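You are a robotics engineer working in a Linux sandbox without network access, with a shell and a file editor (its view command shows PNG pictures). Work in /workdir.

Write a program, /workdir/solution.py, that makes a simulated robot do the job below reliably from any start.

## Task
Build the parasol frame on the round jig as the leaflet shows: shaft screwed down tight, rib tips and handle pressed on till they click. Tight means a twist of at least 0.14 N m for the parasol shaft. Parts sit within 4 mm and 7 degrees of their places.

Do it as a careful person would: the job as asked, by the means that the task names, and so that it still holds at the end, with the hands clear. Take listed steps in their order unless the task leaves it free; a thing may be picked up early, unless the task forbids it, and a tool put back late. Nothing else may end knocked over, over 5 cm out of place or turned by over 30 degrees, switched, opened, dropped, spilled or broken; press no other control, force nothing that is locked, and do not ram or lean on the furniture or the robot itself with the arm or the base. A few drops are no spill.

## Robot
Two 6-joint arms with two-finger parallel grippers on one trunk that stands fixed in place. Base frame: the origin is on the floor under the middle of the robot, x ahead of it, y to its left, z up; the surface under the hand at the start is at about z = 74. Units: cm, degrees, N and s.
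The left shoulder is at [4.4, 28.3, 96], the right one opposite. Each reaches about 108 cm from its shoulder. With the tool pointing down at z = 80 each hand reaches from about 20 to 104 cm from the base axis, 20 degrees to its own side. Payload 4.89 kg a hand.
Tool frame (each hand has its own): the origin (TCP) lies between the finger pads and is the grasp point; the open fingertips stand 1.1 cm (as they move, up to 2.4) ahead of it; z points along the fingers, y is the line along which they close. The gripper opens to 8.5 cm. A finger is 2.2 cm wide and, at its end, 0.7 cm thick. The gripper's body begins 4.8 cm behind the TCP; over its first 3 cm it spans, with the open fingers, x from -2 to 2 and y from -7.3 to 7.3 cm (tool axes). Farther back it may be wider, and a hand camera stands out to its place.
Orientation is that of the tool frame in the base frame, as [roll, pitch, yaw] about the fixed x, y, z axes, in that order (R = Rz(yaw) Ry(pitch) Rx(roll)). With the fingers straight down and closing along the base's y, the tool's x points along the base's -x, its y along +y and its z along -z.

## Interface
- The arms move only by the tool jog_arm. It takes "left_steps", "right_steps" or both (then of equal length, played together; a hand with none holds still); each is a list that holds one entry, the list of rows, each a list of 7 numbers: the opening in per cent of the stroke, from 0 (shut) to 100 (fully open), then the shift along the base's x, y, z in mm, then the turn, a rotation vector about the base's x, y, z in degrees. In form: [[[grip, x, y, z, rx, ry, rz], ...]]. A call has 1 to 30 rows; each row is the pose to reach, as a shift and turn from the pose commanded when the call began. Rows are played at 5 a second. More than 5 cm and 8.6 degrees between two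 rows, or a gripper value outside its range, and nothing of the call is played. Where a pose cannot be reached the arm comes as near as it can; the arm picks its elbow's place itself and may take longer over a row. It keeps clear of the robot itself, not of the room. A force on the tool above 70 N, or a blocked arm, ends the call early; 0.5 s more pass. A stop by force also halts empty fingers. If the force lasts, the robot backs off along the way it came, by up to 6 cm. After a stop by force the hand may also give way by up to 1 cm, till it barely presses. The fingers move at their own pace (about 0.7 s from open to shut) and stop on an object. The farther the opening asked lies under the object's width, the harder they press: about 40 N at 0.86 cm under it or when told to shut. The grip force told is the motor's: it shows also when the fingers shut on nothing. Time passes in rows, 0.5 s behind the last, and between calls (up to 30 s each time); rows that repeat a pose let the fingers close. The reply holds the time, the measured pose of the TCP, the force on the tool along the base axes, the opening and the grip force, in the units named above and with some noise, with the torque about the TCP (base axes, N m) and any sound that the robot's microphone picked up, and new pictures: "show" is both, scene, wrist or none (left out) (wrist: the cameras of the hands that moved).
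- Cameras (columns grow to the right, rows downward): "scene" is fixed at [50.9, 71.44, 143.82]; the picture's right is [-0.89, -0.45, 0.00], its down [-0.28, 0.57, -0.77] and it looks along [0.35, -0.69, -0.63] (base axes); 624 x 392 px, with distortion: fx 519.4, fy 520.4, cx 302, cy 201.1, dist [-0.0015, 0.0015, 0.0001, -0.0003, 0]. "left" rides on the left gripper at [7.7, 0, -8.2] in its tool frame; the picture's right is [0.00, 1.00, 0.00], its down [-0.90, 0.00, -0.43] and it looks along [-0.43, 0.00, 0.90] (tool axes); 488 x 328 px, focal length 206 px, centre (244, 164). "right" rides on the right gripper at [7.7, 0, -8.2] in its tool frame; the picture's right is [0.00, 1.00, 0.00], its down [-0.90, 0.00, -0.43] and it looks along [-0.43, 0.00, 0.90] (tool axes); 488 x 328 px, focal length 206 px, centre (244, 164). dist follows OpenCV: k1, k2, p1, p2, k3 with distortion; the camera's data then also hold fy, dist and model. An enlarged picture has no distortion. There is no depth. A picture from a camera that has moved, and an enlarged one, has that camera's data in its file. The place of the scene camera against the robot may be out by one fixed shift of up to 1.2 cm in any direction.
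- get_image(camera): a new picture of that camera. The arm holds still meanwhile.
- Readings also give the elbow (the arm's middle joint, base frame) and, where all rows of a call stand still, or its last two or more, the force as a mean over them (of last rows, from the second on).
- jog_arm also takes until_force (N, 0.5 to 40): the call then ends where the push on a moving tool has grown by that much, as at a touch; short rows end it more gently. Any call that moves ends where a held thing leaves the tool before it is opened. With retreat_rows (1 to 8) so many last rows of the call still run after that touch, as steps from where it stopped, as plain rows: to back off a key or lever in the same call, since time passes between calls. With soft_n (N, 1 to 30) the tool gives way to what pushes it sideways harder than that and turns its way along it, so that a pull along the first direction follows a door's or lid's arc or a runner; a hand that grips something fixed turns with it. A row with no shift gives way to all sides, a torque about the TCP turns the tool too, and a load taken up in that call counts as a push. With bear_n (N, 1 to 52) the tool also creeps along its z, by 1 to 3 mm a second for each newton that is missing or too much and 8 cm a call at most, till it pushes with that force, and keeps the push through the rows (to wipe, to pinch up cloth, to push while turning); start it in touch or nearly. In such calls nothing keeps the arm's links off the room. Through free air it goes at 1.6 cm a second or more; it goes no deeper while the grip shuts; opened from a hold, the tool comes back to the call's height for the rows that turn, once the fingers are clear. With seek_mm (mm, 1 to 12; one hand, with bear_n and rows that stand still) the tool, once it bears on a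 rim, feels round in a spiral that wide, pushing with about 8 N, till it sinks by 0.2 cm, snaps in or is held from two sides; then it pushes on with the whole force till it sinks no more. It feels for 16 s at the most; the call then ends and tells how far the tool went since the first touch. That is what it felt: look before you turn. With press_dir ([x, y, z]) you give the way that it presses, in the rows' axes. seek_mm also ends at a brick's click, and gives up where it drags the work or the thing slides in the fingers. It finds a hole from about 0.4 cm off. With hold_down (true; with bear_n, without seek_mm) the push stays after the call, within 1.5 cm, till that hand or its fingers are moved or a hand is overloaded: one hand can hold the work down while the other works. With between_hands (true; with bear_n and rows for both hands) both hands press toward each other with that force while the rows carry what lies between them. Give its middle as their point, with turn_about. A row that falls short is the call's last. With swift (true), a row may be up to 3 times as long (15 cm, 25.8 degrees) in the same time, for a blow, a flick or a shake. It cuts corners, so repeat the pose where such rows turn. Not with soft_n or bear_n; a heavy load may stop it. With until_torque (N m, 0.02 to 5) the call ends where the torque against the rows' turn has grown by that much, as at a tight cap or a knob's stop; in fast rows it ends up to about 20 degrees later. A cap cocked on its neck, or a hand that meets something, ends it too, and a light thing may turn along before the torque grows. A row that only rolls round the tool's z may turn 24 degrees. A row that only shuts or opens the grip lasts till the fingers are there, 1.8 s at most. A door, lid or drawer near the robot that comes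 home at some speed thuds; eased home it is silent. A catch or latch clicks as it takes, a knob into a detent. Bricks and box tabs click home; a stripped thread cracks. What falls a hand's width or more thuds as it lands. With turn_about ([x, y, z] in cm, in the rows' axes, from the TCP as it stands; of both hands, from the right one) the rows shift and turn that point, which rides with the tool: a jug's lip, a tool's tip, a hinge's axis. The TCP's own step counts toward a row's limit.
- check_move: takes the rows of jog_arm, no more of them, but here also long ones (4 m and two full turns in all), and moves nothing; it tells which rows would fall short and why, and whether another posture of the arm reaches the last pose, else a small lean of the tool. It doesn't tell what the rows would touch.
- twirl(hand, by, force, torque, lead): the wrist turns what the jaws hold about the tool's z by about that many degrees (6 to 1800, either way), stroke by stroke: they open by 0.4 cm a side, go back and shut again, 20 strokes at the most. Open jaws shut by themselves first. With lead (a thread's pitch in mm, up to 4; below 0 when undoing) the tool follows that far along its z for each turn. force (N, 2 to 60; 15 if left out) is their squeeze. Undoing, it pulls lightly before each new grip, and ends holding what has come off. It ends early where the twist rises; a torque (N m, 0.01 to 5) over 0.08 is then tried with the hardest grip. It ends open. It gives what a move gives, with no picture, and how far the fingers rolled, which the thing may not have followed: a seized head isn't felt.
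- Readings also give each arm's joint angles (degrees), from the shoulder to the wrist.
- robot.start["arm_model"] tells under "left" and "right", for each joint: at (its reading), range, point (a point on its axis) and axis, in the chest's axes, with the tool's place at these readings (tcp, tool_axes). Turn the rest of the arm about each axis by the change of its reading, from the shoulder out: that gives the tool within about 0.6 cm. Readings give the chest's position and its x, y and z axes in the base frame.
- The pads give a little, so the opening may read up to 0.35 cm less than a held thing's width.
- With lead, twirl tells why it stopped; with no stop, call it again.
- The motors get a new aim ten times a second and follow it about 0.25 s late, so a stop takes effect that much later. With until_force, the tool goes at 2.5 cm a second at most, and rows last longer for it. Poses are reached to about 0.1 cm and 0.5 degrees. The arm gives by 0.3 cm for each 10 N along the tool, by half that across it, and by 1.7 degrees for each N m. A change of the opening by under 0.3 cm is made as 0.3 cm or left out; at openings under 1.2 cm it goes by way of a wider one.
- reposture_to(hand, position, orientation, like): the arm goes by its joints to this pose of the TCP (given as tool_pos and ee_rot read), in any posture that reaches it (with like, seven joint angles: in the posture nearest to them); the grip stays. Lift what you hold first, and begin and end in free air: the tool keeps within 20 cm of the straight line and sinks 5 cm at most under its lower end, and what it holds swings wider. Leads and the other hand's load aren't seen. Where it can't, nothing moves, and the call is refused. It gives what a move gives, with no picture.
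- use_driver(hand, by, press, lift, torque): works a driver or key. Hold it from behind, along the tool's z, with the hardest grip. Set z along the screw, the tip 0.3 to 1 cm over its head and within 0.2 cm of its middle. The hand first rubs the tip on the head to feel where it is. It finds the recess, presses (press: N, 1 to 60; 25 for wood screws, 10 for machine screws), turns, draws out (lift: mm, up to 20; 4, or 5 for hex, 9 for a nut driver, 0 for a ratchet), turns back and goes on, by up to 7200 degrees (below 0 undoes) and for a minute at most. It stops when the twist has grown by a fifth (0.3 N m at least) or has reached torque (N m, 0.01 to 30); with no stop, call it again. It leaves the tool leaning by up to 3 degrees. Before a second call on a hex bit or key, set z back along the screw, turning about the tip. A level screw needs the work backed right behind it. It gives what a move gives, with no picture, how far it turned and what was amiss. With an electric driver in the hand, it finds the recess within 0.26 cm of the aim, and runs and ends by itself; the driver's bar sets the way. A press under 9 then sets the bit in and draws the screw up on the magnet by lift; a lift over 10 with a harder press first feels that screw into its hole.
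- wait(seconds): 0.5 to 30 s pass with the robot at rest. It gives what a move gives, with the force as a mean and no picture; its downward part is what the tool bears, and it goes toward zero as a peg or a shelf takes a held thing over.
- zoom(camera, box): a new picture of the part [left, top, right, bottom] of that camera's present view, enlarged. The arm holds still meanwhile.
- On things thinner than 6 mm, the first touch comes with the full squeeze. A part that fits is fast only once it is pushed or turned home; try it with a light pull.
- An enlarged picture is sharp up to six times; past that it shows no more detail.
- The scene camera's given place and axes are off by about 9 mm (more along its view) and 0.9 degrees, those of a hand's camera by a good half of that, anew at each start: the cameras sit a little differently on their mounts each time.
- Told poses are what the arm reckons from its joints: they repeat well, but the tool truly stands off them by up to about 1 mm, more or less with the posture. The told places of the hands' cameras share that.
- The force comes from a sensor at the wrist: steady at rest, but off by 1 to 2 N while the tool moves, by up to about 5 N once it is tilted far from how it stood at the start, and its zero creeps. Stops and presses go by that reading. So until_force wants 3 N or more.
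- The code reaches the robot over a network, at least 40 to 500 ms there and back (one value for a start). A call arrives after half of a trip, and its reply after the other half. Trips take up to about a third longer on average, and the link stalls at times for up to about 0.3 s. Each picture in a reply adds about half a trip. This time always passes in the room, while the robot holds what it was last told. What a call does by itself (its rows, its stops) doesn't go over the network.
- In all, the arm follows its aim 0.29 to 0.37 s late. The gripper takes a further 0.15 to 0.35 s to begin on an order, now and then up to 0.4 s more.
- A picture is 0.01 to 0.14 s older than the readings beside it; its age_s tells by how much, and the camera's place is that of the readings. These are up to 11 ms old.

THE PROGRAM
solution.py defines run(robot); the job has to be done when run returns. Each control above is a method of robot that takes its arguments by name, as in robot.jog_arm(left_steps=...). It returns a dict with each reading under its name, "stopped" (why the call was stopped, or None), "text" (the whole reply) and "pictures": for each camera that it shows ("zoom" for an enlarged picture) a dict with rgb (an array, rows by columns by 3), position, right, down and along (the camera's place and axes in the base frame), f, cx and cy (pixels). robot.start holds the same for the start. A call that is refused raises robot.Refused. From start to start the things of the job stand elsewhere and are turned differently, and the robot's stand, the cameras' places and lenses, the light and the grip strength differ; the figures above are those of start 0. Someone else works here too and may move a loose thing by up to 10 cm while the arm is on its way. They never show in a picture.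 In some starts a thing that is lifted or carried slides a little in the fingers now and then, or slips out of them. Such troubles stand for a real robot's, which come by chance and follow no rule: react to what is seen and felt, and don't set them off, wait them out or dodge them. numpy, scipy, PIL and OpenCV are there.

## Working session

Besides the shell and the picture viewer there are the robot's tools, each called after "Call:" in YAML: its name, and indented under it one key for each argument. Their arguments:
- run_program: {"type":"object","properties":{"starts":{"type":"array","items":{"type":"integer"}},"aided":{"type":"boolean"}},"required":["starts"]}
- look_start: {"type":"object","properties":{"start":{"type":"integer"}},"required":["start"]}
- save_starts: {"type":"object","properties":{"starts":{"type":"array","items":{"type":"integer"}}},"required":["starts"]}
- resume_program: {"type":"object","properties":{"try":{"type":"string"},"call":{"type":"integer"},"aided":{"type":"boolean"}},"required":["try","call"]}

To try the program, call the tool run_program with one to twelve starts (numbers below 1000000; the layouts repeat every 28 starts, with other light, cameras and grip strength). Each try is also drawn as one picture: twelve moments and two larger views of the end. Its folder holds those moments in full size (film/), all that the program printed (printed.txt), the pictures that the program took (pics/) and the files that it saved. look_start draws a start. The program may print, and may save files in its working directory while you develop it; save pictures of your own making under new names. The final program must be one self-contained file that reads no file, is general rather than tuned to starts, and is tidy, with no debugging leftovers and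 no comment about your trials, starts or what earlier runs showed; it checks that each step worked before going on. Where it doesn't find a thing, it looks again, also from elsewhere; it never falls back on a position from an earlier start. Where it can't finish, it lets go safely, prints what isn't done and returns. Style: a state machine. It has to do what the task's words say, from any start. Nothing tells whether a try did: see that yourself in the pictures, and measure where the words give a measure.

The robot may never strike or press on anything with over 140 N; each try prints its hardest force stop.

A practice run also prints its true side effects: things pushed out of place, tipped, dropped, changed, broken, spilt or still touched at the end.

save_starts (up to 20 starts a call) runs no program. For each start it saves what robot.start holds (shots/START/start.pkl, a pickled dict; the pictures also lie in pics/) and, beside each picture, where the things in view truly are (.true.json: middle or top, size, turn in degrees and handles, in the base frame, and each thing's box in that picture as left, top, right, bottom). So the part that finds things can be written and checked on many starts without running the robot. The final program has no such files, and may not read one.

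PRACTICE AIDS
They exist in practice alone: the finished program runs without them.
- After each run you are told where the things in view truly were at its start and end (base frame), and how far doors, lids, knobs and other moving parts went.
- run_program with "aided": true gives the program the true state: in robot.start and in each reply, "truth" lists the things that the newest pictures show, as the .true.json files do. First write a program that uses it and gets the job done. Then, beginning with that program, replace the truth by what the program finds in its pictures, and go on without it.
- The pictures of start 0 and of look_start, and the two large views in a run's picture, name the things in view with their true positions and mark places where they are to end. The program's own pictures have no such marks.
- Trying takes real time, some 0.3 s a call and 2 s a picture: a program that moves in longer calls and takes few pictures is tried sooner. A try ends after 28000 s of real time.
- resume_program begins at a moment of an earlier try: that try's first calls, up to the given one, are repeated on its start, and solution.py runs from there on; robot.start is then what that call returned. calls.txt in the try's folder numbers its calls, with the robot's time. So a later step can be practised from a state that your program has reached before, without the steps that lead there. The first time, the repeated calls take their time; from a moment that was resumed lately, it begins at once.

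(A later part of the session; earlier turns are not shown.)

```bash
cd /workdir && cat src/f_finding.py src/h_survey.py
```

```text
# ---------------------------------------------------------------- finding things on the table

GRID = 0.25
BERTHED = (0.3, 0.3, 0.06, 0.5, 0.5, 1)
RESTING = (1.0, 1.0, 0.06, 0.3, 0.3, 15)
HELD_FAST = (0.03, 0.08, 0.04, 0.5, 0.7, 0.5)
SLID = (0.4, 0.1, 0.4, 0.7, 6, 0.7)
JOLTED = (0.3, 0.3, 0.5, 4, 4, 3)
ASKEW = (1.0, 1.0, 1.0, 15, 15, 15)


def lattice(low, high, level, step):
    xs, ys = np.meshgrid(np.arange(low[0], high[0], step), np.arange(low[1], high[1], step), indexing="ij")
    return np.stack([xs, ys, np.full(xs.shape, float(level))], -1)


def fuse(material, views, points):
    """Mean likeness of points to a material; near and steep views count most."""
    total, weight = 0, 1e-12
    for view in views:
        values, rays = view.shows(material, points), origin(view.pose) - points
        trust = np.isfinite(values) * np.abs(rays[..., 2]) / (rays ** 2).sum(-1) ** 2
        total, weight = total + trust * np.nan_to_num(values), weight + trust
    return (total / weight).astype(np.float32)


def table_corners(views, level):
    """The near right and the far left corner of the green top."""
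    points = lattice((10, -110), (160, 110), level, 0.5)
    mask = cv2.morphologyEx((fuse(green, views, points) > 0.5).astype(np.uint8), cv2.MORPH_OPEN, np.ones((5, 5)))
    count, labels, sizes, _ = cv2.connectedComponentsWithStats(mask)
    if count < 2:
        raise Trouble("the table is not in sight")
    top = np.isin(labels, 1 + np.flatnonzero(sizes[1:, 4] > 0.3 * sizes[1:, 4].max()))
    rows, columns = (np.flatnonzero(sums > 0.25 * sums.max()) for sums in (top.sum(1), top.sum(0)))
    return points[rows[0], columns[0]], points[rows[-1], columns[-1]]


def stencil(pieces):
    """Weights that tell the footprint of convex pieces from a band round it."""
    half = int(max(np.abs(piece[:, :2]).max() for piece in pieces) / GRID) + 5
    inside = np.zeros((2 * half + 1,) * 2, np.uint8)
    for piece in pieces:
        cv2.fillConvexPoly(inside, cv2.convexHull(np.rint(half + piece[:, 1::-1] / GRID).astype(np.int32)), 1)
    band = cv2.dilate(inside, cv2.getStructuringElement(cv2.MORPH_ELLIPSE, (7, 7))) - inside
    return (inside / inside.sum() - band / band.sum()).astype(np.float32)


def peaks(score, radius):
    """Where a chart of scores is highest, and where else it comes close to that."""
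    tops = np.where(score == maximum_filter(score, int(2 * radius / GRID) + 1), score, 0).ravel()
    best, *others = np.argsort(tops)[:-4:-1]
    return [np.unravel_index(i, score.shape) for i in [best] + [i for i in others if tops[i] > 0.75 * tops[best]]]


def match(kind, pose, slack, views, around, drift=0.06):
    """The guess that fits the views best near a pose or near one of its lookalikes."""
    def fit(start):
        guess = Guess(kind, start, slack, around=around)
        if views:
            refine([guess], views, np.clip(0.12 * kind.radius, 0.6, 3), drift)
        return guess

    first = fit(pose)
    others = [fit(first.pose @ lookalike) for lookalike in kind.lookalikes if first.rating > 0.25]
    best = max([first] + others, key=lambda guess: guess.rating)
    best.pose = kind.spun_like(best.pose, pose)
    return best


def distinct(kind, scores, poses, most):
    """The best scored poses that differ from each other."""
    kept, centred = [], frame(kind.middle)
    for i in np.argsort(scores)[::-1]:
        if scores[i] < 0.15 or len(kept) == most:
            break
        if not any(within(kind.spun_like(poses[i], other) @ centred, other @ centred, 1.2, 25) for other in kept):
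            kept.append(poses[i])
    return kept


class Search:
    """Looks for things in a set of views. Each find is added to `things`, which are not found twice."""

    def __init__(self, views, table, things, drift=0.06):
        self.views, self.corners, self.things, self.drift = views, table, things, drift
        self.table = lattice(*table, table[0][2], GRID)
        self.maps = {}

    @property
    def solids(self):
        return [solid for thing in self.things for solid in thing.solids]

    def floor(self):
        """The table's points, raised to the tops of the holders on it."""
        points = self.table.copy()
        for top in (thing.solids[0] for thing in self.things if not thing.kind.stations):
            points[gaps([top], self.table + 0.3 * Z, 0) < 0, 2] = origin(top.pose)[2] + top.half[2]
        return points

    def chart(self, kind, material, floor, height):
        """Likeness to a material at a height over the floor, without what known things account for."""
        height = min(height, 2.5)
        points = floor + height * Z
        if not kind.stations:
            return fuse(material, self.views, points) * (floor[..., 2] == self.table[..., 2])
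        if (material, height) not in self.maps:
            self.maps[material, height] = fuse(material, self.views, points)
        alike = [solid for thing in self.things if material in thing.kind.shapes for solid in thing.solids]
        return self.maps[material, height] * (gaps(alike, points, 0.3) > 0)

    def sightings(self, kind):
        """Resting poses whose footprints stand out in the charts."""
        floor, found = self.floor(), []
        for leaning in kind.leanings:
            rests, rated = kind.rests(leaning, min(ROUND, np.degrees(0.45 / min(kind.radius, 8)))), []
            charts = {material: self.chart(kind, material, floor, apply(rests[0], np.vstack(pieces))[:, 2].mean())
                      for material, pieces in kind.shapes.items()}
            for rest in rests:
                score = sum(cv2.filter2D(charts[material], -1, stencil([apply(rest, piece) for piece in pieces]))
                            for material, pieces in kind.shapes.items())
                rated += [(score[peak], frame(floor[peak]) @ rest) for peak in peaks(score, kind.radius)]
            found += distinct(kind, *zip(*rated), 2 + 6 // len(kind.leanings))
        return found

    def strays(self, kind, spot, step=0.25, count=40000):
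        """Poses in any attitude round a spot that fill space of the kind's colours in which nothing known stands."""
        low, high = np.clip([spot - 19, spot + 19], *self.corners)
        points = np.stack([lattice(low, high + step, low[2] + height, step) for height in np.arange(0, 11, step)])
        space = np.max([[fuse(material, self.views, layer) for layer in points] for material in kind.shapes], 0)
        space[space > 0.2] *= gaps(self.solids, points[space > 0.2], 0.15) > 0
        seeds = points[space - uniform_filter(space, int((2 * np.ptp(kind.points, axis=0).min() + 1) / step)) > 0.35]
        if not len(seeds):
            return []
        random, reach = np.random.default_rng(0), np.ptp(kind.points, axis=0) / 2 + 1
        probes = random.uniform(-reach, reach, (20000, 3))
        outside = gaps(kind.solids, probes + kind.middle, 0)
        inner, band = probes[outside < -0.08][:50], probes[np.abs(outside - 0.6) < 0.2][:50]

        def score(poses):
            inside, around = (map_coordinates(space, (apply(poses, each) - low).T[[2, 0, 1]] / step, order=1).T.mean(-1)
                              for each in (inner, band))
            return inside - around

        poses = frame(random.choice(seeds, count), Rotation.random(count, random).as_matrix())
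        poses = poses @ frame(-random.choice(inner, count))
        poses = poses[angle_between(poses[:, :3, 2], Z) < max(kind.leanings) + 60]
        poses = poses[np.argsort(np.concatenate([score(some) for some in np.array_split(poses, 10)]))[-200:]]
        for spread in np.geomspace(0.5, 0.05, 20):
            shifts, turns = random.normal(0, spread, (2, 40, 3)) * np.linspace(0, 1, 40)[:, None]
            turns = Rotation.from_rotvec(turns * reach / reach.max() / 1.5).as_matrix()
            trials = poses[:, None] @ frame(shifts * reach / 2, turns)
            poses = trials[np.arange(len(poses)), score(trials).argmax(1)]
        return distinct(kind, score(poses), poses @ frame(-kind.middle), 8)

    def berths(self, kind):
        """Poses in the holders' berths that no known thing takes up."""
        poses = [thing.pose @ berth for thing in self.things for berth in thing.kind.berths.get(kind, [])]
        return [pose for pose in poses if all(norm(origin(pose) - origin(thing.pose)) > 1 for thing in self.things)]

    def test(self, kind, pose, slack):
        """Refines a pose in the views that show it largest."""
        middle = apply(pose, kind.middle)
        views = [view for view in self.views if np.isfinite(view.shows(green, apply(pose, kind.points))).mean() > 0.4]
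        views.sort(key=lambda view: view.grain(middle))
        coarsest = max([kind.radius / 60] + [1.5 * view.grain(middle) for view in views[:2]])
        views = [view for view in views if view.grain(middle) < coarsest][:4 + int(kind.radius / 4)]
        return match(kind, pose, slack, views, self.solids, self.drift)

    def unseated(self, rib):
        """Whether the views show that a fitted rib has left its place, or lies too high at the crown or the fork."""
        others = Search(self.views, self.corners, [thing for thing in self.things if thing is not rib])
        guess = others.test(RIB, rib.pose, JOLTED)
        rise = max(((guess.pose - rib.pose) @ rib_point(radius))[2, 3] for radius in (RIB_PIN[0], FORK_SPAN[0]))
        return guess.seen > 1 and (guess.support < 0.22 or rise > 0.55)

    def has_room(self, guess):
        """Whether a guess lies on the table and outside of the known things."""
        centres = carried(guess.kind, guess.pose)[:, :3]
        on_table = (centres[:, 0] < self.table[-1, -1, 0] - 1) & (centres[:, 1] > self.table[0, 0, 1] + 1)
        return (on_table & (gaps(guess.around, centres, 0) > 0)).mean() > 0.85

    def astray(self, kind, seats, spot):
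        """Guesses in the seats and round a spot, made with all that might be taken for the kind masked out."""
        alike = [thing for thing in self.things
                 if thing.kind is LEAFLET or thing.kind.shapes.keys() & kind.shapes.keys()]
        masks = grown([solid for thing in alike for solid in thing.solids], 0.25)
        search = Search([view.without(masks) for view in self.views], self.corners, self.things)
        guesses = [search.test(kind, pose, ASKEW) for pose in search.strays(kind, spot)]
        return [self.test(kind, pose, ASKEW) for pose in seats] + list(filter(self.has_room, guesses))

    def right_way_round(self, rib):
        """A rib's bar looks the same end for end; the bright spigot tells how it lies."""
        poses = rib @ RIB_CHORD @ turn(Z, [0, 180]) @ inv(RIB_CHORD)
        return poses[fuse(steel, self.views, apply(poses @ RIB_END, np.outer([0.3, 0.6, 0.9], Z))).sum(1).argmax()]

    def find(self, kind, seats=(), spot=None):
        """The best supported thing of a kind, or None. If one was lost at a spot, it need not lie flat."""
        berthed = [guess for pose in self.berths(kind) if (guess := self.test(kind, pose, BERTHED)).rating > 0.4]
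        resting = berthed or [guess for pose in self.sightings(kind)
                              if (guess := self.test(kind, pose, RESTING)).rating > 0.52 and self.has_room(guess)]
        need, astray = max([0.52] + [guess.rating + 0.06 for guess in resting]), []
        if spot is not None and not berthed and need < 0.92:
            astray = [guess for guess in self.astray(kind, seats, spot) if guess.rating > need]
        if not resting + astray:
            return None
        pose = max(resting + astray, key=lambda guess: guess.rating).pose
        if kind is RIB and not berthed:
            pose = self.right_way_round(pose)
        self.things.append(Thing(kind, pose, bool(astray)))
        return self.things[-1]
# ---------------------------------------------------------------- getting to know the workplace

TABLE_HEIGHT = 74.0
TALLEST_THING = 27.0
CALIBRATION_AIMS = [(-18, 0, 0), (-14, 28, 0), (-14, -28, 0), (-20, 0, 0), (-5, 30, 0), (-5, -30, 0), (-18, 0, 0)]
INVENTORY = {LEAFLET: 1, RACK: 1, STAND: 1, TRAY: 1,
             CROWN: 1, HANDLE: 1, RUNNER: 1, SHAFT: 1, KEEPER: 1, TIP: 6, RIB: 6}


def novelty(cameras, used):
    """How far camera poses are from the most alike of those used before, in cm and degrees."""
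    return np.min([norm(origin(cameras) - origin(pose), axis=-1) + angle_between(cameras[..., :3, 2], pose[:3, 2])
                   + 0.3 * angle_between(cameras[..., :3, 0], pose[:3, 0]) for pose in used] or [0], axis=0)


def furnish(cell, views, level):
    """Takes the table's place from the views. It stands in a corner, with a door frame before it in the right wall."""
    (front, right, _), (back, _, _) = cell.table = table_corners(views, level)
    cell.furniture = [block((0, 200), (-200, 200), (0, level)), block((back, 200), (-200, 200), (0, 250)),
                      block((0, 200), (-200, right), (0, 250)), block((0, front - 6), (-200, right + 3), (0, 250))]


def unexplored(cell):
    """A stand-in for whatever may be on the table."""
    near, far = cell.table
    return Thing(Kind("unknown", [block(*zip(near, far + TALLEST_THING * Z))], {}), frame())


def orient(cell, spread):
    """Finds the table and the jig from places that vary by `spread`, and calibrates both hand cameras on the jig."""
    overview = [arm.first_view for arm in cell.arms]
    for arm in cell.arms:
        arm.opening = 1.5
        arm.travel(frame([68, -20 * arm.sign, 114] + spread * cell.random.uniform([-1, -1, 0], 1)) @ DOWN)
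        overview.append(arm.picture())
        arm.lens.balance(overview[-1].raw)
    furnish(cell, overview, TABLE_HEIGHT)
    jig = Search(overview, cell.table, [], drift=0.6).find(JIG)
    if jig is None:
        raise Trouble("the jig is not in sight")
    cell.things, guesses = [unexplored(cell)], []
    for arm in cell.arms:
        arm.other.park()
        views = []
        for aim in CALIBRATION_AIMS:
            used = [view.pose for view in views]
            arm.face(jig.middle, (38, 44, 52),
                     lambda cameras: (lean(cameras) / 40) ** 2 - novelty(cameras, used) / 20, aim)
            views.append(arm.picture(apply(jig.pose, JIG.points)))
        guesses.append(Guess(JIG, jig.pose, (2, 2, 0.3, 0, 0, 5)))
        for reach in (1.2, 0.3):
            refine(guesses[-1:], views, reach, lens=arm.lens)
        if guesses[-1].support < 0.6:
            raise Trouble(f"the {arm.side} camera's pictures of the jig do not agree")
    offset, rotation = difference(guesses[1].pose, guesses[0].pose)
    jig.pose = about(jig.middle, twist(np.r_[offset, rotation] / 2)) @ guesses[0].pose
    return jig


def survey(cell, jig, fitted, earlier, seats, spot):
    """Looks over the whole table, from other camera poses than the `earlier` ones, and finds the loose things anew.

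    If a part for one of the `seats` was lost at a `spot`, that is looked at more closely. Returns the camera poses.
    """
    known = [thing for thing in cell.things if thing.kind in INVENTORY]
    (_, right, level), (_, left, _) = cell.table
    patches = [shift(jig.middle[0], y, level) for y in np.linspace(left - 22, right + 16, 9)]
    patches += [] if spot is None else list(frame(np.clip(spot + ring(4, 0, 4), *cell.table) + 3 * Z))
    views, used = [], []
    for patch in sorted(patches, key=lambda patch: -patch[1, 3]):
        arm = cell.left if patch[1, 3] > jig.middle[1] else cell.right
        arm.other.park()
        arm.face(origin(patch), (36, 42, 48),
                 lambda cameras: ((lean(cameras) - 28) / 13) ** 2 + cameras[..., 2, 3] / 20
                 - novelty(cameras, earlier + used) / 30)
        views += [arm.picture(), arm.picture(apply(patch, ring(13, 0)))]
        used.append(views[-1].pose)
    furnish(cell, views, origin(jig.pose)[2])
    search = Search(views, cell.table, [jig] + fitted)
    if all(thing.kind is not KEEPER for thing in fitted):
        search.things = [thing for thing in search.things if not (thing.kind is RIB and search.unseated(thing))]
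    for kind, count in INVENTORY.items():
        for _ in range(count - sum(thing.kind is kind for thing in search.things)):
            poses = [seat.pose for seat in seats if seat.kind is kind]
            if not search.find(kind, poses, spot if poses else None):
                search.things += [thing for thing in known if thing.kind is kind and not kind.stations]
                break
    cell.things = search.things
    return used
```

```bash
cd /workdir && cat src/d_parts.py && cat tmp/d11.py && cat tools/e && cat tmp/b6.py
```

```text
# ---------------------------------------------------------------- models of the things

ROUND = 15
PAD_MIDDLE = ((0, 1.1, 0), (0, 0.7, 0.3), (0, 0.33, 0.8))
PAD_SIDES = tuple((side * aside, depth, cost) for side in (-1, 1)
                  for aside, depth, cost in ((0.55, 0.5, 1.2), (0.35, 0.24, 1.5), (0.6, 0.16, 2.0), (0.85, 0.22, 3.0)))
PAD_EDGE = ((0, 0.16, 2.0), (-0.98, 0.11, 3.0), (0.98, 0.11, 3.0))


class Station(NamedTuple):
    """A place to grip: the pads close along its y, and the untilted tool points along its -z.

    `pad_points` tell where it may lie on the pads, as (aside from their middle line, behind their ends, cost).
    """
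    pose: np.ndarray
    width: float
    cost: float = 0.0
    squeeze: float = 1.0
    tilts: range = range(-180, 180, 10)
    pad_points: tuple = PAD_MIDDLE + PAD_SIDES


@dataclass(eq=False)
class Kind:
    """Solids for keeping clear, and convex pieces by material for seeing.

    A part's origin lies at the end that goes in first, and it is fitted along its -z. It looks the same after a turn
    of `symmetry` about z, and much the same after any of the `lookalikes`. On a flat top it can rest with any of the
    `leanings` about x. Once fitted, it may still shift along and turn about its axes by `wobble`.
    A holder's first solid is its flat top, and its `berths` are the poses of the parts that it is made to hold.
    """
    name: str
    solids: list
    shapes: dict
    stations: list = field(default_factory=list)
    berths: dict = field(default_factory=dict)
    symmetry: int = ROUND
    lookalikes: tuple = ()
    leanings: tuple = (0,)
    wobble: tuple = (0.02, 0.02, 0.02, 0, 0, 0)
    detail: int = 90

    @cached_property
    def balls(self):
        return balls(self.solids)

    @cached_property
    def points(self):
        return np.vstack([piece for pieces in self.shapes.values() for piece in pieces])

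    @cached_property
    def middle(self):
        return (self.points.min(0) + self.points.max(0)) / 2

    @cached_property
    def radius(self):
        return norm(self.points - self.middle, axis=1).max()

    @cached_property
    def spins(self):
        return turn(Z, np.arange(0, 360, self.symmetry))

    def spun_like(self, pose, other):
        """Of the poses that are the same for this kind, the one nearest to another."""
        poses = pose @ self.spins
        return poses[norm(difference(poses, other)[1], axis=1).argmin()]

    def rests(self, leaning, step):
        """Poses in which it rests with its middle over the origin, turned in steps about the vertical."""
        pose = turn(X, leaning)
        x, y, _ = apply(pose, self.middle)
        pose = shift(-x, -y, -apply(pose, self.points)[:, 2].min() if leaning else 0) @ pose
        return turn(Z, np.arange(0, 360 if leaning % 180 else self.symmetry, step)) @ pose


def either_way(*stations):
    return [station._replace(pose=station.pose @ turn(Z, angle)) for station in stations for angle in (0, 180)]


def wooden(name, solids, **more):
    return Kind(name, solids, {wood: [vertices(solid) for solid in solids]}, **more)


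CROWN_RIM = np.array([(r * np.cos(a), r * np.sin(a), z) for r in (2.0, 2.6) for z in (2.8, 3.37)
                      for a in np.linspace(0.28 / r, np.pi / 3 - 0.28 / r, 7)])
CROWN = Kind("crown", [drum(0.8, 0, 1.8), drum(2.6, 1.8, 3.4), drum(0.3, 3.4, 5.6)],
             {red: lathe((2.6, 1.82), (2.6, 2.8)) + list(apply(turn(Z, 60 * np.arange(6)), CROWN_RIM))
              + [apply(turn(Z, 30), lathe((0.8, 0.03), (0.8, 1.9), count=6)[0])]},
             [Station(shift(z=2.6) @ turn(Z, angle), 5.2) for angle in (10, 30, 50)],
             symmetry=60, lookalikes=tuple(turn(Z, np.arange(6, 60, 6))), leanings=(0, 43, 136),
             wobble=(0.05, 0.05, 0.03, 0.4, 0.4, 2), detail=160)

RIB_PIN = np.array([1.68, 3.85])
RIB_LINE = np.array([(1.42, 4.675), (3.6, 4.675), (8.1, 5.2), (13.0, 6.57), (17.15, 8.25)]) - RIB_PIN
RIB_END = shift(RIB_LINE[-1, 0], 0, RIB_LINE[-1, 1]) @ turn(Y, 68) @ shift(z=0.1)
RIB_CHORD = beam(RIB_LINE[0], RIB_LINE[-1], 0, 0).pose
SPIGOT = 1.33


def rib_point(radius):
    return shift(radius - RIB_PIN[0], 0, np.interp(radius - RIB_PIN[0], *RIB_LINE.T))


RIB_SIDES = [Station(rib_point(radius), 0.4, cost) for radius, cost in ((4.6, 0.3), (6.5, 0), (9, 0.4), (14, 3))]
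RIB_EDGES = [Station(rib_point(radius) @ turn(Y, -slope) @ turn(X, 90), 0.52, cost, pad_points=PAD_MIDDLE + PAD_EDGE)
             for radius, slope, cost in ((15, 22, 4), (12, 16, 5), (9.5, 16, 6), (6.5, 7, 7), (4.2, 7, 7))]
RIB = Kind("rib", [beam(a, b, 0.4, 0.55) for a, b in zip(RIB_LINE, RIB_LINE[1:])] + [drum(0.2, 0, 0.6)]
           + moved(RIB_END, [drum(0.17, 0, SPIGOT)]),
           {black: [np.vstack([corners([x], (-0.2, 0.2), (z - 0.275, z + 0.275)) for x, z in ends])
                    for ends in zip(RIB_LINE, RIB_LINE[1:])]},
           either_way(*RIB_SIDES, *RIB_EDGES),
           symmetry=360, leanings=(90, -90), wobble=(0.12, 0.08, 0.03, 1, 0.3, 1.5), detail=130)
OUTER_RIB = replace(RIB, wobble=(0.15, 0.15, 0.15, 1, 1, 1.5), shapes={
    black: RIB.shapes[black][-1:], steel: [apply(RIB_END, lathe((0.14, 0), (0.14, SPIGOT - 0.08))[0])]})
KEEPER = Kind("keeper disc", [drum(2.4, 0, 0.9)], {steel: lathe((2.38, 0.84), (2.38, 0.9))},
              [Station(shift(z=0.55), 4.8)])
SHAFT = Kind("shaft", [drum(1.0, 0, 4), drum(0.5, 4, 15)],
             {brass: lathe((1.0, 0), (1.0, 4)), mirror: lathe((0.5, 4), (0.5, 15))},
             [Station(shift(z=height), 1.0, cost) for height, cost in ((6, 0), (9.5, 0.2), (13.5, 0.5))],
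             leanings=(0, 91), wobble=(0.08, 0.08, 0.05, 0.8, 0.8, 0))
RUNNER = Kind("runner", [drum(0.85, 0, 2.2), drum(1.2, 2.2, 3.2)],
              {red: lathe((0.85, 0), (0.83, 2.1), (1.16, 2.4), (1.16, 3.2))}, [Station(shift(z=2.8), 2.35)],
              leanings=(0, 82.6, 180))
HANDLE = Kind("handle", [drum(1.35, 0, 2.7), drum(1.5, 2.7, 5.5)],
              {red: [np.vstack(lathe((1.2, 0), (1.28, 0.15), (1.47, 3.6), (1.47, 4.9), (1.2, 5.5)))]},
              [Station(shift(z=4.2), 2.95)], leanings=(0, 86.8, 180))
TIP = Kind("rib tip", [drum(0.5, 0, 2.55)],
           {red: [np.vstack(lathe((0.43, 0), (0.48, 0.08), (0.45, 1.3), (0.4, 1.68))),
                  np.vstack(lathe((0.4, 1.68), (0.5, 2.0), (0.49, 2.2), (0.41, 2.4), (0.2, 2.55)))]},
           [Station(shift(z=1.45), 1.0)] + either_way(Station(shift(z=1.275) @ turn(X, 90), 2.55, 0.5, 0.28, range(1))),
           lookalikes=(shift(z=2.55) @ turn(Y, 180),), leanings=(89.4,))

FORKS = turn(Z, 30 + 60 * np.arange(6))
FORK_SPAN = (10.78, 11.52)
FORK_PIECES = [corners(FORK_SPAN, (-0.88, 0.88), (1.2, 5.6))] + [
    np.vstack([corners(FORK_SPAN, (0.25 * s, 0.88 * s), (5.6, 6.25)), corners(FORK_SPAN, (0.62 * s, 0.88 * s), [6.9])])
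    for s in (-1, 1)]
JIG = Kind("jig", [drum(13.5, 0, 1.2), drum(1.7, 1.2, 3.4)]
           + [solid for fork in FORKS for solid in moved(fork, [block(FORK_SPAN, (-0.88, 0.88), (1.2, 6.9))])],
           {blue: lathe((1.7, 1.2), (1.7, 3.4)) + [apply(fork, piece) for fork in FORKS for piece in FORK_PIECES],
            wood: lathe((13.5, 0), (13.5, 1.2), count=120)}, symmetry=60, detail=200)
RACK = wooden("rack", [block((-7.66, 4.69), (-9.2, 9.2), (0, 0.6)), block((-6.92, -6.1), (-9.15, 9.15), (0, 2.8)),
                       block((3.1, 3.9), (-9.15, 9.15), (0, 4.7))],
              berths={RIB: [shift(-8.19, 3.1 * (k - 2.5), 1.37) for k in range(6)]}, symmetry=360)
STAND = wooden("stand", [block((-7.96, 7.96), (-3, 3), (0, 2.66))],
               berths={SHAFT: [shift(x, 0, 0.4) for x in (-4.9, 4.9)]}, symmetry=180)
TRAY = wooden("tray", [block((-2.15, 2.15), (-9.96, 9.96), (0, 0.8)), block((-0.83, 0.83), (-9.5, 9.5), (0.8, 1.2))],
              symmetry=180)
SHEET = shift(z=0.57) @ turn(Y, 30)
LEAFLET = Kind("leaflet",
               [block((-0.3, 17), (-21, 21), (0, 0.6))] + moved(SHEET, [block((-0.1, 6), (-21.2, 21.2), (0, 30))]),
               {paper: [apply(SHEET, corners((0, 0.2), (-21, 21), (0, 29.7))), corners((0, 15), (-21, 21), (0, 0.4))]},
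               symmetry=360, detail=160)


def carried(kind, pose):
    """The balls that fill a thing in a pose."""
    return np.column_stack([apply(pose, kind.balls[:, :3]), kind.balls[:, 3]])


@dataclass(eq=False)
class Thing:
    """A `stray` thing does not rest on a flat top or in a holder, but lies on or against others."""
    kind: Kind
    pose: np.ndarray
    stray: bool = False

    @property
    def solids(self):
        return moved(self.pose, self.kind.solids)

    @property
    def middle(self):
        return apply(self.pose, self.kind.middle)

    @property
    def bottom(self):
        return apply(self.pose, self.kind.points)[:, 2].min()
exec(open('/workdir/dev/off.py').read())
run='028_start75'; D,L=load(run)
idx=[i for i,l in enumerate(D['log']) if 194<l['call']<=240 and l['tag']=='survey']; views=[L[i] for i in idx]
S=D['snaps'][239]; things=[Thing(KINDS[n],np.array(p)) for n,p in S['things']]
s=Search(views,np.array(S['table']),things); jig=things[0]
seat=min((jig.pose@f@shift(RIB_PIN[0]+.1,0,RIB_PIN[1]) for f in FORKS),key=lambda p:norm(apply(p,RIB.middle)-[96,-9,80]))
out=[]
for roll in (0,180):
  for pitch in (20,35,50,65):
    for slide in (0,2,4):
        c=rib_point(11.15); p=seat@c@turn(Y,pitch-16)@turn(X,roll)@turn(Y,16)@inv(rib_point(11.15-slide))
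        g=s.test(RIB,p,ASKEW); out.append(g); print(roll,pitch,slide,round(g.rating,2),apply(g.pose,RIB.middle),Thing(RIB,p).bottom.round(1))
g=max(out,key=lambda g:g.rating); m=apply(g.pose,RIB.middle); print(six(inv(seat)@g.pose),origin(g.pose),origin(g.pose@RIB_END))
vs=sorted([v for v in views if np.isfinite(v.shows(green,apply(g.pose,RIB.points))).mean()>.4],key=lambda v:v.grain(m))[:6]
mont([show(v,[g],2) for v in vs],'/workdir/tmp/m.png',3,.55)
#!/bin/bash
(echo "import sys; sys.path.insert(0,'/workdir/tools'); from ed import sub"; cat) | python3 -
exec(open('/workdir/tools/snap.py').read())
job=from_snap(sys.argv[1],int(sys.argv[2])); job.roomy=int(sys.argv[2])>0; dry(job,sys.argv[3].split(',') if len(sys.argv)>3 else None,sys.argv[1])
```

```bash
cd /workdir && cat src/g_motion.py && cat dev/j1.py && cat tools/snap.py
```

```text
# ---------------------------------------------------------------- moving the arms

TOUCH = 4.0
TRAVEL_MARGIN = 2.2
ARM_MARGIN = 3.0
PASSING_MARGIN = 0.8
VIEW_LEANS = np.array([6, 20, 33, 46, 58, 70, 82])
VIEW_DIRECTIONS = (turn(Z, np.arange(0, 360, 15)) @ turn(Y, 180 - VIEW_LEANS)[:, None]).reshape(-1, 4, 4)
VIEW_ROLLS = turn(Z, np.arange(0, 360, 30))
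ATTITUDES = (VIEW_DIRECTIONS[:, None] @ VIEW_ROLLS).reshape(-1, 4, 4)


class Roadmap:
    """Finds an arm's way to a goal posture, `margin` clear of all things. Between postures the joints turn evenly."""

    def __init__(self, arm, goal, margin):
        self.arm, self.margin, self.solids, self.random = arm, margin, arm.cell.obstacles(arm), arm.cell.random
        self.ends = np.array([arm.joints, goal])

    def scatter(self, pose, spread, count):
        """Random poses round a pose."""
        turns = Rotation.from_rotvec(self.random.normal(0, 2.5 * spread, (count, 3)), True).as_matrix()
        return frame(self.random.normal(origin(pose), spread, (count, 3)), turns @ pose[:3, :3])

    def detours(self):
        """Postures above, behind, beside and between the ends."""
        sign, home, random = self.arm.sign, self.arm.home, self.random
        poses = [home]
        for end in forward(sign, self.ends)[0]:
            homeward = unit((origin(home) - origin(end)) * [1, 1, 0])
            poses += [frame(up * Z + back * homeward) @ end
                      for up in (0, 2.5, 5, 9, 15, 24) for back in (0, 5, 12, 24) if up or back]
            poses += [end @ shift(z=-5), end @ shift(z=-12), *self.scatter(shift(z=6) @ end, 4.7, 30)]
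        between = forward(sign, np.linspace(*self.ends, 100))[0]
        postures = inverse(sign, np.vstack([poses, frame(random.normal([0, 0, 5], [8, 8, 5], (100, 3))) @ between]))
        postures = postures[np.isfinite(postures[:, 0])]
        a, b = random.choice(postures, (2, 100))
        return np.vstack([postures, a + (b - a) * (0.7 * random.random((100, 1)) + 0.3 * random.random(a.shape))])

    def hazard(self, joints):
        """How bad it would be to lose a held part in each posture: the higher it is, the farther it may bounce."""
        arm = self.arm
        if arm.load is None:
            return np.zeros(joints.shape[:-1])
        (front, _, level), (_, left, _) = arm.cell.table
        x, y, z = np.moveaxis(apply(forward(arm.sign, joints)[0] @ arm.hold, arm.load.kind.middle), -1, 0)
        height, inland = np.maximum(z - level, 0), np.maximum(np.minimum(x - front, left - y), -2)
        return height / 8 + 12 * np.exp(-inland / (1 + 0.4 * height))

    def toll(self, first, last):
        return 12 + swing(first, last) * (1 + self.hazard(np.linspace(first, last, 12)).mean(0))

    def needed(self, room, gone):
        """The room that is asked for at distances from an end that has so much; near a cramped end, less will do."""
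        return np.clip(room - 0.15 + self.margin * gone / 30, np.minimum(room - 0.15 + gone / 8, 0.15), self.margin)

    def snag(self, first, last):
        """The posture between two others that lacks the most room, if any does. A narrow way is gone over twice."""
        for step in (1.3, 0.4):
            path = np.linspace(first, last, int(swing(first, last) / step) + 5)
            room, gone = self.arm.room(path, self.solids), swing(first, path)
            lack = np.minimum(self.needed(room[0], gone), self.needed(room[-1], gone[::-1])) - room
            if lack.max() > 0:
                return path[lack.argmax()]
            if room.min() > 0.5:
                break
        return None

    def search(self):
        """The postures of a cheap free way, or None. Only the stretches of the cheapest way so far are checked."""
        if self.arm.room(self.ends, self.solids)[1] < -0.3:
            return None
        detours = self.detours()
        nodes = np.vstack([self.ends, detours[self.arm.room(detours, self.solids) > self.margin]])
        lengths, hazards = swing(nodes[:, None], nodes), self.hazard(nodes)
        costs = 12 + lengths * (1 + (hazards[:, None] + hazards) / 2)
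        checked = np.zeros(costs.shape, bool)
        while checked.sum() < 400:
            before, way = dijkstra(costs, indices=0, return_predecessors=True)[1], [1]
            if before[1] < 0:
                break
            while way[0] != 0:
                way.insert(0, before[way[0]])
            unchecked = [edge for edge in zip(way, way[1:]) if not checked[edge]]
            if not unchecked:
                return nodes[way]
            for i, j in unchecked:
                checked[i, j] = True
                if (snag := self.snag(nodes[i], nodes[j])) is None:
                    costs[i, j] = self.toll(nodes[i], nodes[j])
                else:
                    away = swing(nodes, snag)
                    passing = np.sqrt(np.abs(away[:, None] + away - lengths) * lengths / 2)
                    costs *= 1 + 0.12 * np.exp(-passing / 6) * ~checked
                    costs[i, j] = 0
        return None

    def ease(self, way):
        """Shifts the corners of a way, a little at a time, to where it costs less and a long load has room to spare."""
        sign = self.arm.sign
        self.margin += self.arm.load.kind.radius / 10
        for spread, i in itertools.product(np.geomspace(3, 0.8, 8), range(1, len(way) - 1)):
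            trials = np.vstack([way[i], inverse(sign, self.scatter(forward(sign, way[i])[0], spread, 40))])
            tolls = self.toll(way[i - 1], trials) + self.toll(trials, way[i + 1])
            for trial in trials[np.argsort(tolls)[:(tolls < tolls[0]).sum():3]]:
                if (self.arm.room(trial[None], self.solids)[0] > self.margin
                        and self.snag(way[i - 1], trial) is None and self.snag(trial, way[i + 1]) is None):
                    way[i] = trial
                    break
        return way


class Arm:
    """One arm with its gripper; `load` is the thing it holds and `hold` that thing's pose in the tool frame.

    While the other arm works it waits at `home`, or at the pose `offer` if it holds its load out to be taken.
    """

    def __init__(self, cell, side):
        self.cell, self.side, self.sign = cell, side, 1 if side == "right" else -1
        self.opening = min(self.width, STROKE)
        self.load = self.hold = self.station = self.offer = None
        self.home = shift(42, -30 * self.sign, 106) @ DOWN
        self.lens = Lens()
        self.first_view = View(cell.readings["pictures"][side], self.lens, self.solids)
        self.camera = inv(self.pose) @ self.first_view.told

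    def reading(self, name):
        return np.array(self.cell.readings[f"{self.side}_{name}"], float)

    @property
    def pose(self):
        return frame(self.reading("tool_pos"), Rotation.from_euler("xyz", self.reading("ee_rot"), True).as_matrix())

    @property
    def joints(self):
        return np.delete(self.reading("joint angles"), 2)

    @property
    def width(self):
        return float(self.reading("gripper_width"))

    @property
    def force(self):
        return self.reading("wrist_force")

    @property
    def gripping(self):
        return self.width > self.opening + 0.1 and self.reading("grip_force") > 5

    @property
    def other(self):
        return self.cell.left if self is self.cell.right else self.cell.right

    @property
    def solids(self):
        links = forward(self.sign, self.joints)[1]
        return moved(self.pose, hand_solids(self.width)) + [capsule(*link) for link in links]

    @property
    def waiting(self):
        return self.home if self.offer is None else self.offer

    @property
    def margin(self):
        return ARM_MARGIN if self.offer is None else PASSING_MARGIN

    @property
    def parked(self):
        """The room that the arm takes up while it waits."""
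        links = forward(self.sign, inverse(self.sign, self.waiting))[1]
        hand = hand_solids(STROKE if self.offer is None else self.width)
        return grown(moved(self.waiting, hand) + [capsule(*link) for link in links], self.margin)

    def clearance(self, joints, solids, width, cargo=None):
        """Smallest distance of arm, hand and cargo (balls in the tool frame) from the solids, for each posture."""
        pose, links = forward(self.sign, joints)
        hand = hand_balls(round(width, 1))
        hand = hand if cargo is None else np.vstack([hand, cargo])
        centres = [apply(pose, hand[:, :3])] + [np.linspace(a, b, 7, axis=-2) for a, b, _ in links]
        radii = np.concatenate([hand[:, 3]] + [np.full(7, radius + 1) for *_, radius in links])
        return gaps(solids, np.concatenate(centres, -2), radii).min(-1)

    def room(self, joints, solids):
        if self.load is None:
            return self.clearance(joints, solids, self.opening)
        cargo = np.vstack([carried(self.load.kind, self.hold), throat(self.station.width)])
        return self.clearance(joints, solids, self.width, cargo)

    def jog(self, poses, start=None, **options):
        """Plays poses as rows; returns why the call stopped early, or None."""
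        offsets, turns = difference(np.asarray(poses), self.pose if start is None else start)
        rows = np.column_stack([np.full(len(offsets), 100 * self.opening / STROKE), 10 * offsets, turns])
        return self.cell.call("jog_arm", **{f"{self.side}_steps": [rows.tolist()]}, **options)["stopped"]

    def grip(self, opening):
        self.opening = float(np.clip(opening, 0, STROKE))
        self.jog([self.pose] * 3)

    def line(self, target, step=1.5, rest=2, **options):
        """Goes straight to a pose at `step` cm a row, and stays there for `rest` rows."""
        start = self.pose
        offset, rotation = difference(target, start)
        count = int(np.clip(np.ceil(max(norm(offset) / step, norm(rotation) / 6)), 1, 30 - rest))
        shares = np.minimum(np.arange(1, count + rest + 1) / count, 1)
        return self.jog([about(origin(start), twist(share * np.r_[offset, rotation])) @ start for share in shares],
                        **options)

    def settle(self, target):
        """Takes out what is left of the distance to a pose in free air."""
        for _ in range(3):
            offset, rotation = difference(target, self.pose)
            if norm(offset) < 0.08 and norm(rotation) < 0.5:
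                return
            self.line(target)

    def play(self, poses):
        """Goes through any number of poses, a row for each, and comes to rest at the last.

        A held part may have slid in the fingers, so the arm feels for a touch and draws the part back from it.
        """
        poses = np.array([self.pose, *poses, poses[-1], poses[-1]])
        guard = {"until_force": 2 * TOUCH} if self.load else {}
        for first in range(1, len(poses), 30):
            rows = poses[first:first + 30]
            stopped = self.jog(rows, poses[first - 1], **guard)
            if stopped or not within(self.pose, rows[-1], 2, 8):
                if self.load and self.gripping:
                    offsets, turns = difference(poses, self.pose)
                    reached = (norm(offsets, axis=1) + norm(turns, axis=1) / 2).argmin()
                    self.line(poses[max(reached - 1, 0)], step=0.5)
                raise Trouble(f"the {self.side} arm stopped on its way: {stopped or 'it fell short'}")

    def sweep(self, goal):
        """Turns the joints evenly to a posture, easing in and out."""
        path = np.linspace(self.joints, goal, 120)
        poses = forward(self.sign, path)[0]
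        offsets, turns = difference(poses[1:], poses[:-1])
        effort = np.maximum.reduce([norm(offsets, axis=1) / 4.2, norm(turns, axis=1) / 7.5,
                                    np.abs(np.diff(path, axis=0)).max(1) / 9 + 1e-6])
        effort = np.r_[0, np.cumsum(effort)]
        speeds = np.r_[0.4, np.ones(int(np.ceil(effort[-1]))), 0.6, 0.25]
        shares = np.interp(np.cumsum(speeds) / speeds.sum() * effort[-1], effort, np.linspace(0, 1, 120))
        self.play(forward(self.sign, path[0] + np.outer(shares, goal - path[0]))[0])

    def route(self, goal):
        """Postures that lead to a goal posture, with as much room round them as can be had; None if there are none."""
        for share in (1, 0.5, 0.25):
            roadmap = Roadmap(self, goal, TRAVEL_MARGIN * share)
            if ways := [way for _ in range(6 if self.load else 1) if (way := roadmap.search()) is not None]:
                way = min(ways, key=lambda way: roadmap.toll(way[:-1], way[1:]).sum())
                return (roadmap.ease(way) if self.load else way)[1:]
        return None

    def follow(self, way):
        for posture in way:
            if np.abs(posture - self.joints).max() > 0.5:
                self.sweep(posture)

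    def way_to(self, target):
        goal = inverse(self.sign, target)
        return self.route(goal) if np.isfinite(goal[0]) else None

    def travel(self, target):
        if (way := self.way_to(target)) is None:
            self.cell.mishaps.append(target)
            raise Trouble(f"the {self.side} arm has no free way to {origin(target).round()}")
        self.follow(way)

    def park(self):
        """Goes to the waiting pose; if the other arm is in the way, that goes first."""
        if not within(self.pose, self.waiting, 0.5, 2):
            if self.way_to(self.waiting) is None:
                self.other.travel(self.other.waiting)
            self.travel(self.waiting)

    def box_round(self, points):
        """The part of the hand camera's present view that shows some points."""
        first = self.first_view
        size = np.array(first.raw.shape[1::-1])
        pixels = np.clip(first.pixels(apply(first.told @ inv(self.pose @ self.camera), points)), 0, size)
        half = size / 2 * np.clip(((np.ptp(pixels, axis=0) * 1.2 + 24) / size).max(), 1 / 6, 1)
        middle = np.clip((pixels.min(0) + pixels.max(0)) / 2, half, size - half)
        return np.rint([*(middle - half), *(middle + half)]).astype(int).tolist()

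    def picture(self, points=None):
        """A new view from where the hand is, enlarged to show just the points if any are given."""
        if points is None:
            picture = self.cell.call("get_image", camera=self.side)["pictures"][self.side]
        else:
            picture = self.cell.call("zoom", camera=self.side, box=self.box_round(points))["pictures"]["zoom"]
        return View(picture, self.lens, self.solids + self.other.solids)

    def face(self, target, distances, wish, aim=(-14, 0, 0), reserved=()):
        """Brings the camera to where it faces a point; `wish` gives the cost of camera poses [place, roll].

        The camera is turned by `aim` from there, so that the point shows clear of the fingers.
        The arm ends well away from the `reserved` solids.
        """
        places = np.concatenate([frame(target) @ VIEW_DIRECTIONS @ shift(z=-distance) for distance in distances])
        cameras = places[:, None] @ VIEW_ROLLS @ twist(np.r_[0.0, 0, 0, aim])
        tools = cameras @ inv(self.camera)
        joints = inverse(self.sign, tools)
        costs = wish(cameras) + strain(joints) / 3 + np.nan_to_num(swing(self.joints, joints)) / 90
        order = np.argsort(costs, axis=None)[:min(np.isfinite(costs).sum(), 2400)]
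        solids, failures = self.cell.obstacles(self) + grown(reserved, ARM_MARGIN / 2), 0
        for batch in np.array_split(order, 40):
            clear = batch[self.room(joints.reshape(-1, 6)[batch], solids) > TRAVEL_MARGIN] if len(batch) else []
            if len(clear) and failures < 3:
                way = self.route(joints.reshape(-1, 6)[clear[0]])
                if way is not None:
                    return self.follow(way)
                failures += 1
        raise Trouble(f"the {self.side} camera finds no place to look from")

    def watch(self, points, solids, avoid, reserved=()):
        """An enlarged view of points from a new place: few are hidden by the solids, none seen along `avoid`."""
        def wish(cameras):
            rays = origin(cameras[:, :1]) - points.mean(0)
            covered = hidden(solids, origin(cameras[:, :1]), points + 0.3 * unit(rays)).mean(1, keepdims=True)
            return (7 * covered + 2.5 * ((unit(rays) @ np.transpose(avoid)) ** 2).sum(-1) + norm(rays, axis=-1) / 25
                    + 1.2 * (norm(origin(cameras) - origin(self.pose @ self.camera), axis=-1) < 11))

        self.face(points.mean(0), (22, 29, 38, 50), wish, reserved=reserved)
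        return self.picture(points)


class Cell:
    """The robot with its latest readings, and what is known of the things round it."""

    def __init__(self, robot):
        self.robot, self.readings = robot, dict(robot.start)
        self.left, self.right = self.arms = Arm(self, "left"), Arm(self, "right")
        self.table, self.furniture, self.things = None, [], []
        self.clicks, self.mishaps = 0, []
        self.random = np.random.default_rng(0)

    def call(self, control, **arguments):
        reply = getattr(self.robot, control)(**arguments)
        self.readings.update(reply)
        self.clicks += any(sound in str(reply.get("heard")) for sound in ("snap", "click"))
        for arm in self.arms:
            if arm.load:
                arm.load.pose = arm.pose @ arm.hold
        return reply

    @property
    def holder(self):
        return next((arm for arm in self.arms if arm.load and arm.offer is None), None)

    def scenery(self, *without):
        return self.furniture + [solid for thing in self.things if thing not in without for solid in thing.solids]

    def obstacles(self, arm, *without):
        return self.scenery(arm.load, *without) + grown(arm.other.solids, arm.other.margin)
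import base64,zlib
NCALL=[0]; SNAPS={}; TRACE=[]
def note(*a):
    TRACE.append(' '.join(str(x) for x in a))
_call2=Cell.call
def call2(self,control,**a):
    NCALL[0]+=1
    r=_call2(self,control,**a)
    if control=='jog_arm':
        s='left' if 'left_steps' in a else 'right'
        note('    ',NCALL[0],s[0],len(a[s+'_steps'][0]),'uf' if 'until_force' in a else '',r[s+'_tool_pos'],'F',r[s+'_wrist_force'],'M',r[s+'_moment'],'w',r[s+'_gripper_width'],r[s+'_grip_force'],r.get('heard') or '',(r['stopped'] or '')[:70])
    elif LOG:
        LOG[-1]['truth']=r.get('truth'); note('    ',NCALL[0],control,a.get('camera'),'pic',len(LOG)-1)
    return r
Cell.call=call2
_jog=Arm.jog
def jog(self,poses,start=None,**o):
    r=_jog(self,poses,start,**o)
    if not r and not within(self.pose,poses[-1],.4,2): note('  SHORT',six(inv(self.pose)@poses[-1]),self.cell.readings['text'][:200].replace('\n',' '))
    return r
Arm.jog=jog
_refine=refine
def refine(guesses,views,*a,**k):
    before=[g.pose for g in guesses]; _refine(guesses,views,*a,**k)
    if TAG[0] not in('orient','survey'):
        for g,b in zip(guesses,before): note('  fit',g.kind.name,'sup %.2f seen %.2f'%(g.support,g.seen),'d',six(inv(b)@g.pose))
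        if LOG: LOG[-1].setdefault('fits',[]).append([(g.kind.name,g.pose) for g in guesses])
def snap(job):
    c=job.cell; seats=[job.jig]+[s for st in job.steps for s in st]
    return dict(things=[(t.kind.name,t.pose.tolist()) for t in c.things],seats=[c.things.index(s.part) if s.part in c.things else None for s in seats],tight=job.tight,
        table=np.array(c.table).tolist(),lens=[(a.lens.mount.tolist(),float(a.lens.scale),a.lens.gain.tolist(),a.opening,a.camera.tolist(),float(a.first_view.told_focal)) for a in c.arms])
def restore(robot,S):
    global table_corners
    robot.start['pictures']={s:robot.get_image(camera=s)['pictures'][s] for s in('left','right')}; NCALL[0]+=2
    job=Job(robot); c=job.cell; K={k.name:k for k in(JIG,*INVENTORY)}
    c.things=[Thing(K[n],np.array(p)) for n,p in S['things']]; job.tight=S['tight']
    for s,i in zip([job.jig]+[s for st in job.steps for s in st],S['seats']): s.part=None if i is None else c.things[i]
    for a,l in zip(c.arms,S['lens']): a.lens.mount,a.lens.scale,a.lens.gain,a.opening=np.array(l[0]),l[1],np.array(l[2]),l[3]
    tc=table_corners; table_corners=lambda v,l:tuple(np.array(S['table'])); furnish(c,None,S['table'][0][2]); table_corners=tc
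    job.orient=lambda:State.PLAN; job.roomy=True
    return job
def wrap(name):
    f=getattr(Job,name)
    def g(self):
        TAG[0]=name
        if name=='plan' and not any(a.load for a in self.cell.arms): SNAPS[NCALL[0]]=snap(self)
        note(name.upper(),'call',NCALL[0],'t',self.cell.readings['t'])
        if name in('survey','plan'): EXTRA['snaps']=SNAPS; dump(self.cell.robot); open('trace.txt','w').write('\n'.join(TRACE))
        try: r=f(self)
        except Exception as e: note('  !!',e); raise
        if name in("plan","offer","clear") and r in(State.PICK,State.INSERT,State.SET_DOWN):
            arm,gr,st,en=self.leg; note('  leg',arm.side,(st.owner if st else self.part).kind.name,'w',gr.station.width,'c',gr.cost,'lean',st and lean(st.pose@gr.pose).round(),lean(en.pose@gr.pose).round(),st and origin(st.pose),origin(en.pose))
        return r
    setattr(Job,name,g)
for s in State: wrap(s.name.lower())
RESUME=None
def run(robot):
    try:
        if RESUME: NCALL[0]=RESUME[0]
        job=restore(robot,RESUME[1]) if RESUME else Job(robot)
        job.run(); print('t',job.cell.readings['t'],'calls',NCALL[0],'cpu',round(time.process_time()),'MB',__import__('resource').getrusage(0).ru_maxrss//1000)
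    except Exception: print(traceback.format_exc()[-900:])
    finally:
        EXTRA['snaps']=SNAPS; dump(robot); open('trace.txt','w').write('\n'.join(TRACE))
_find=Search.find
def find(self,kind,seats=(),spot=None):
    t=_find(self,kind,seats,spot)
    if t is None or (spot is not None and not any(norm(origin(h.pose@b)-origin(t.pose))<1 for h in self.things for b in h.kind.berths.get(kind,[]))): note('  found',kind.name,t and (t.middle,'stray' if t.stray else 'flat',angle_between(t.pose[:3,2],Z).round()))
    return t
Search.find=find
_mh=measure_hold
def measure_hold(arm,views,*a,**k):
    b=arm.load.pose; n=len(TRACE)
    try: _mh(arm,views,*a,**k)
    finally:
        own=[x for x in TRACE[n:] if x.startswith('  fit '+arm.load.kind.name+' sup')]; rest=TRACE[n+1:TRACE.index(own[1],n+1)]; TRACE[n:]=[own[0]]+rest+[own[1],own[-1]]
    note('  hold d',six(inv(b)@arm.load.pose)); LOG[-1]['fits']=LOG[-1]['fits'][:2]+[[(arm.load.kind.name,arm.load.pose)]+[(m.kind.name,m.pose) for m in (a[0] if a else [])]]
"""kinematic job from a logged state"""
exec(open('/workdir/tools/kin.py').read().split("if __name__")[0])
def from_snap(run,call=1e9):
    D=pickle.load(open(f'/workdir/runs/{run}/log.pkl','rb')); S=D['snaps'][max(k for k in D['snaps'] if k<=call) if call else min(D['snaps'])]
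    job=Job(Fake(0)); c=job.cell; c.things=[Thing(KINDS[n],np.array(p)) for n,p in S['things']]; job.tight=S['tight']; job.roomy=True
    for s,i in zip([job.jig]+[s for st in job.steps for s in st],S['seats']): s.part=None if i is None else c.things[i]
    globals()['table_corners']=lambda v,l:tuple(np.array(S['table'])); furnish(c,None,S['table'][0][2]); return job
```

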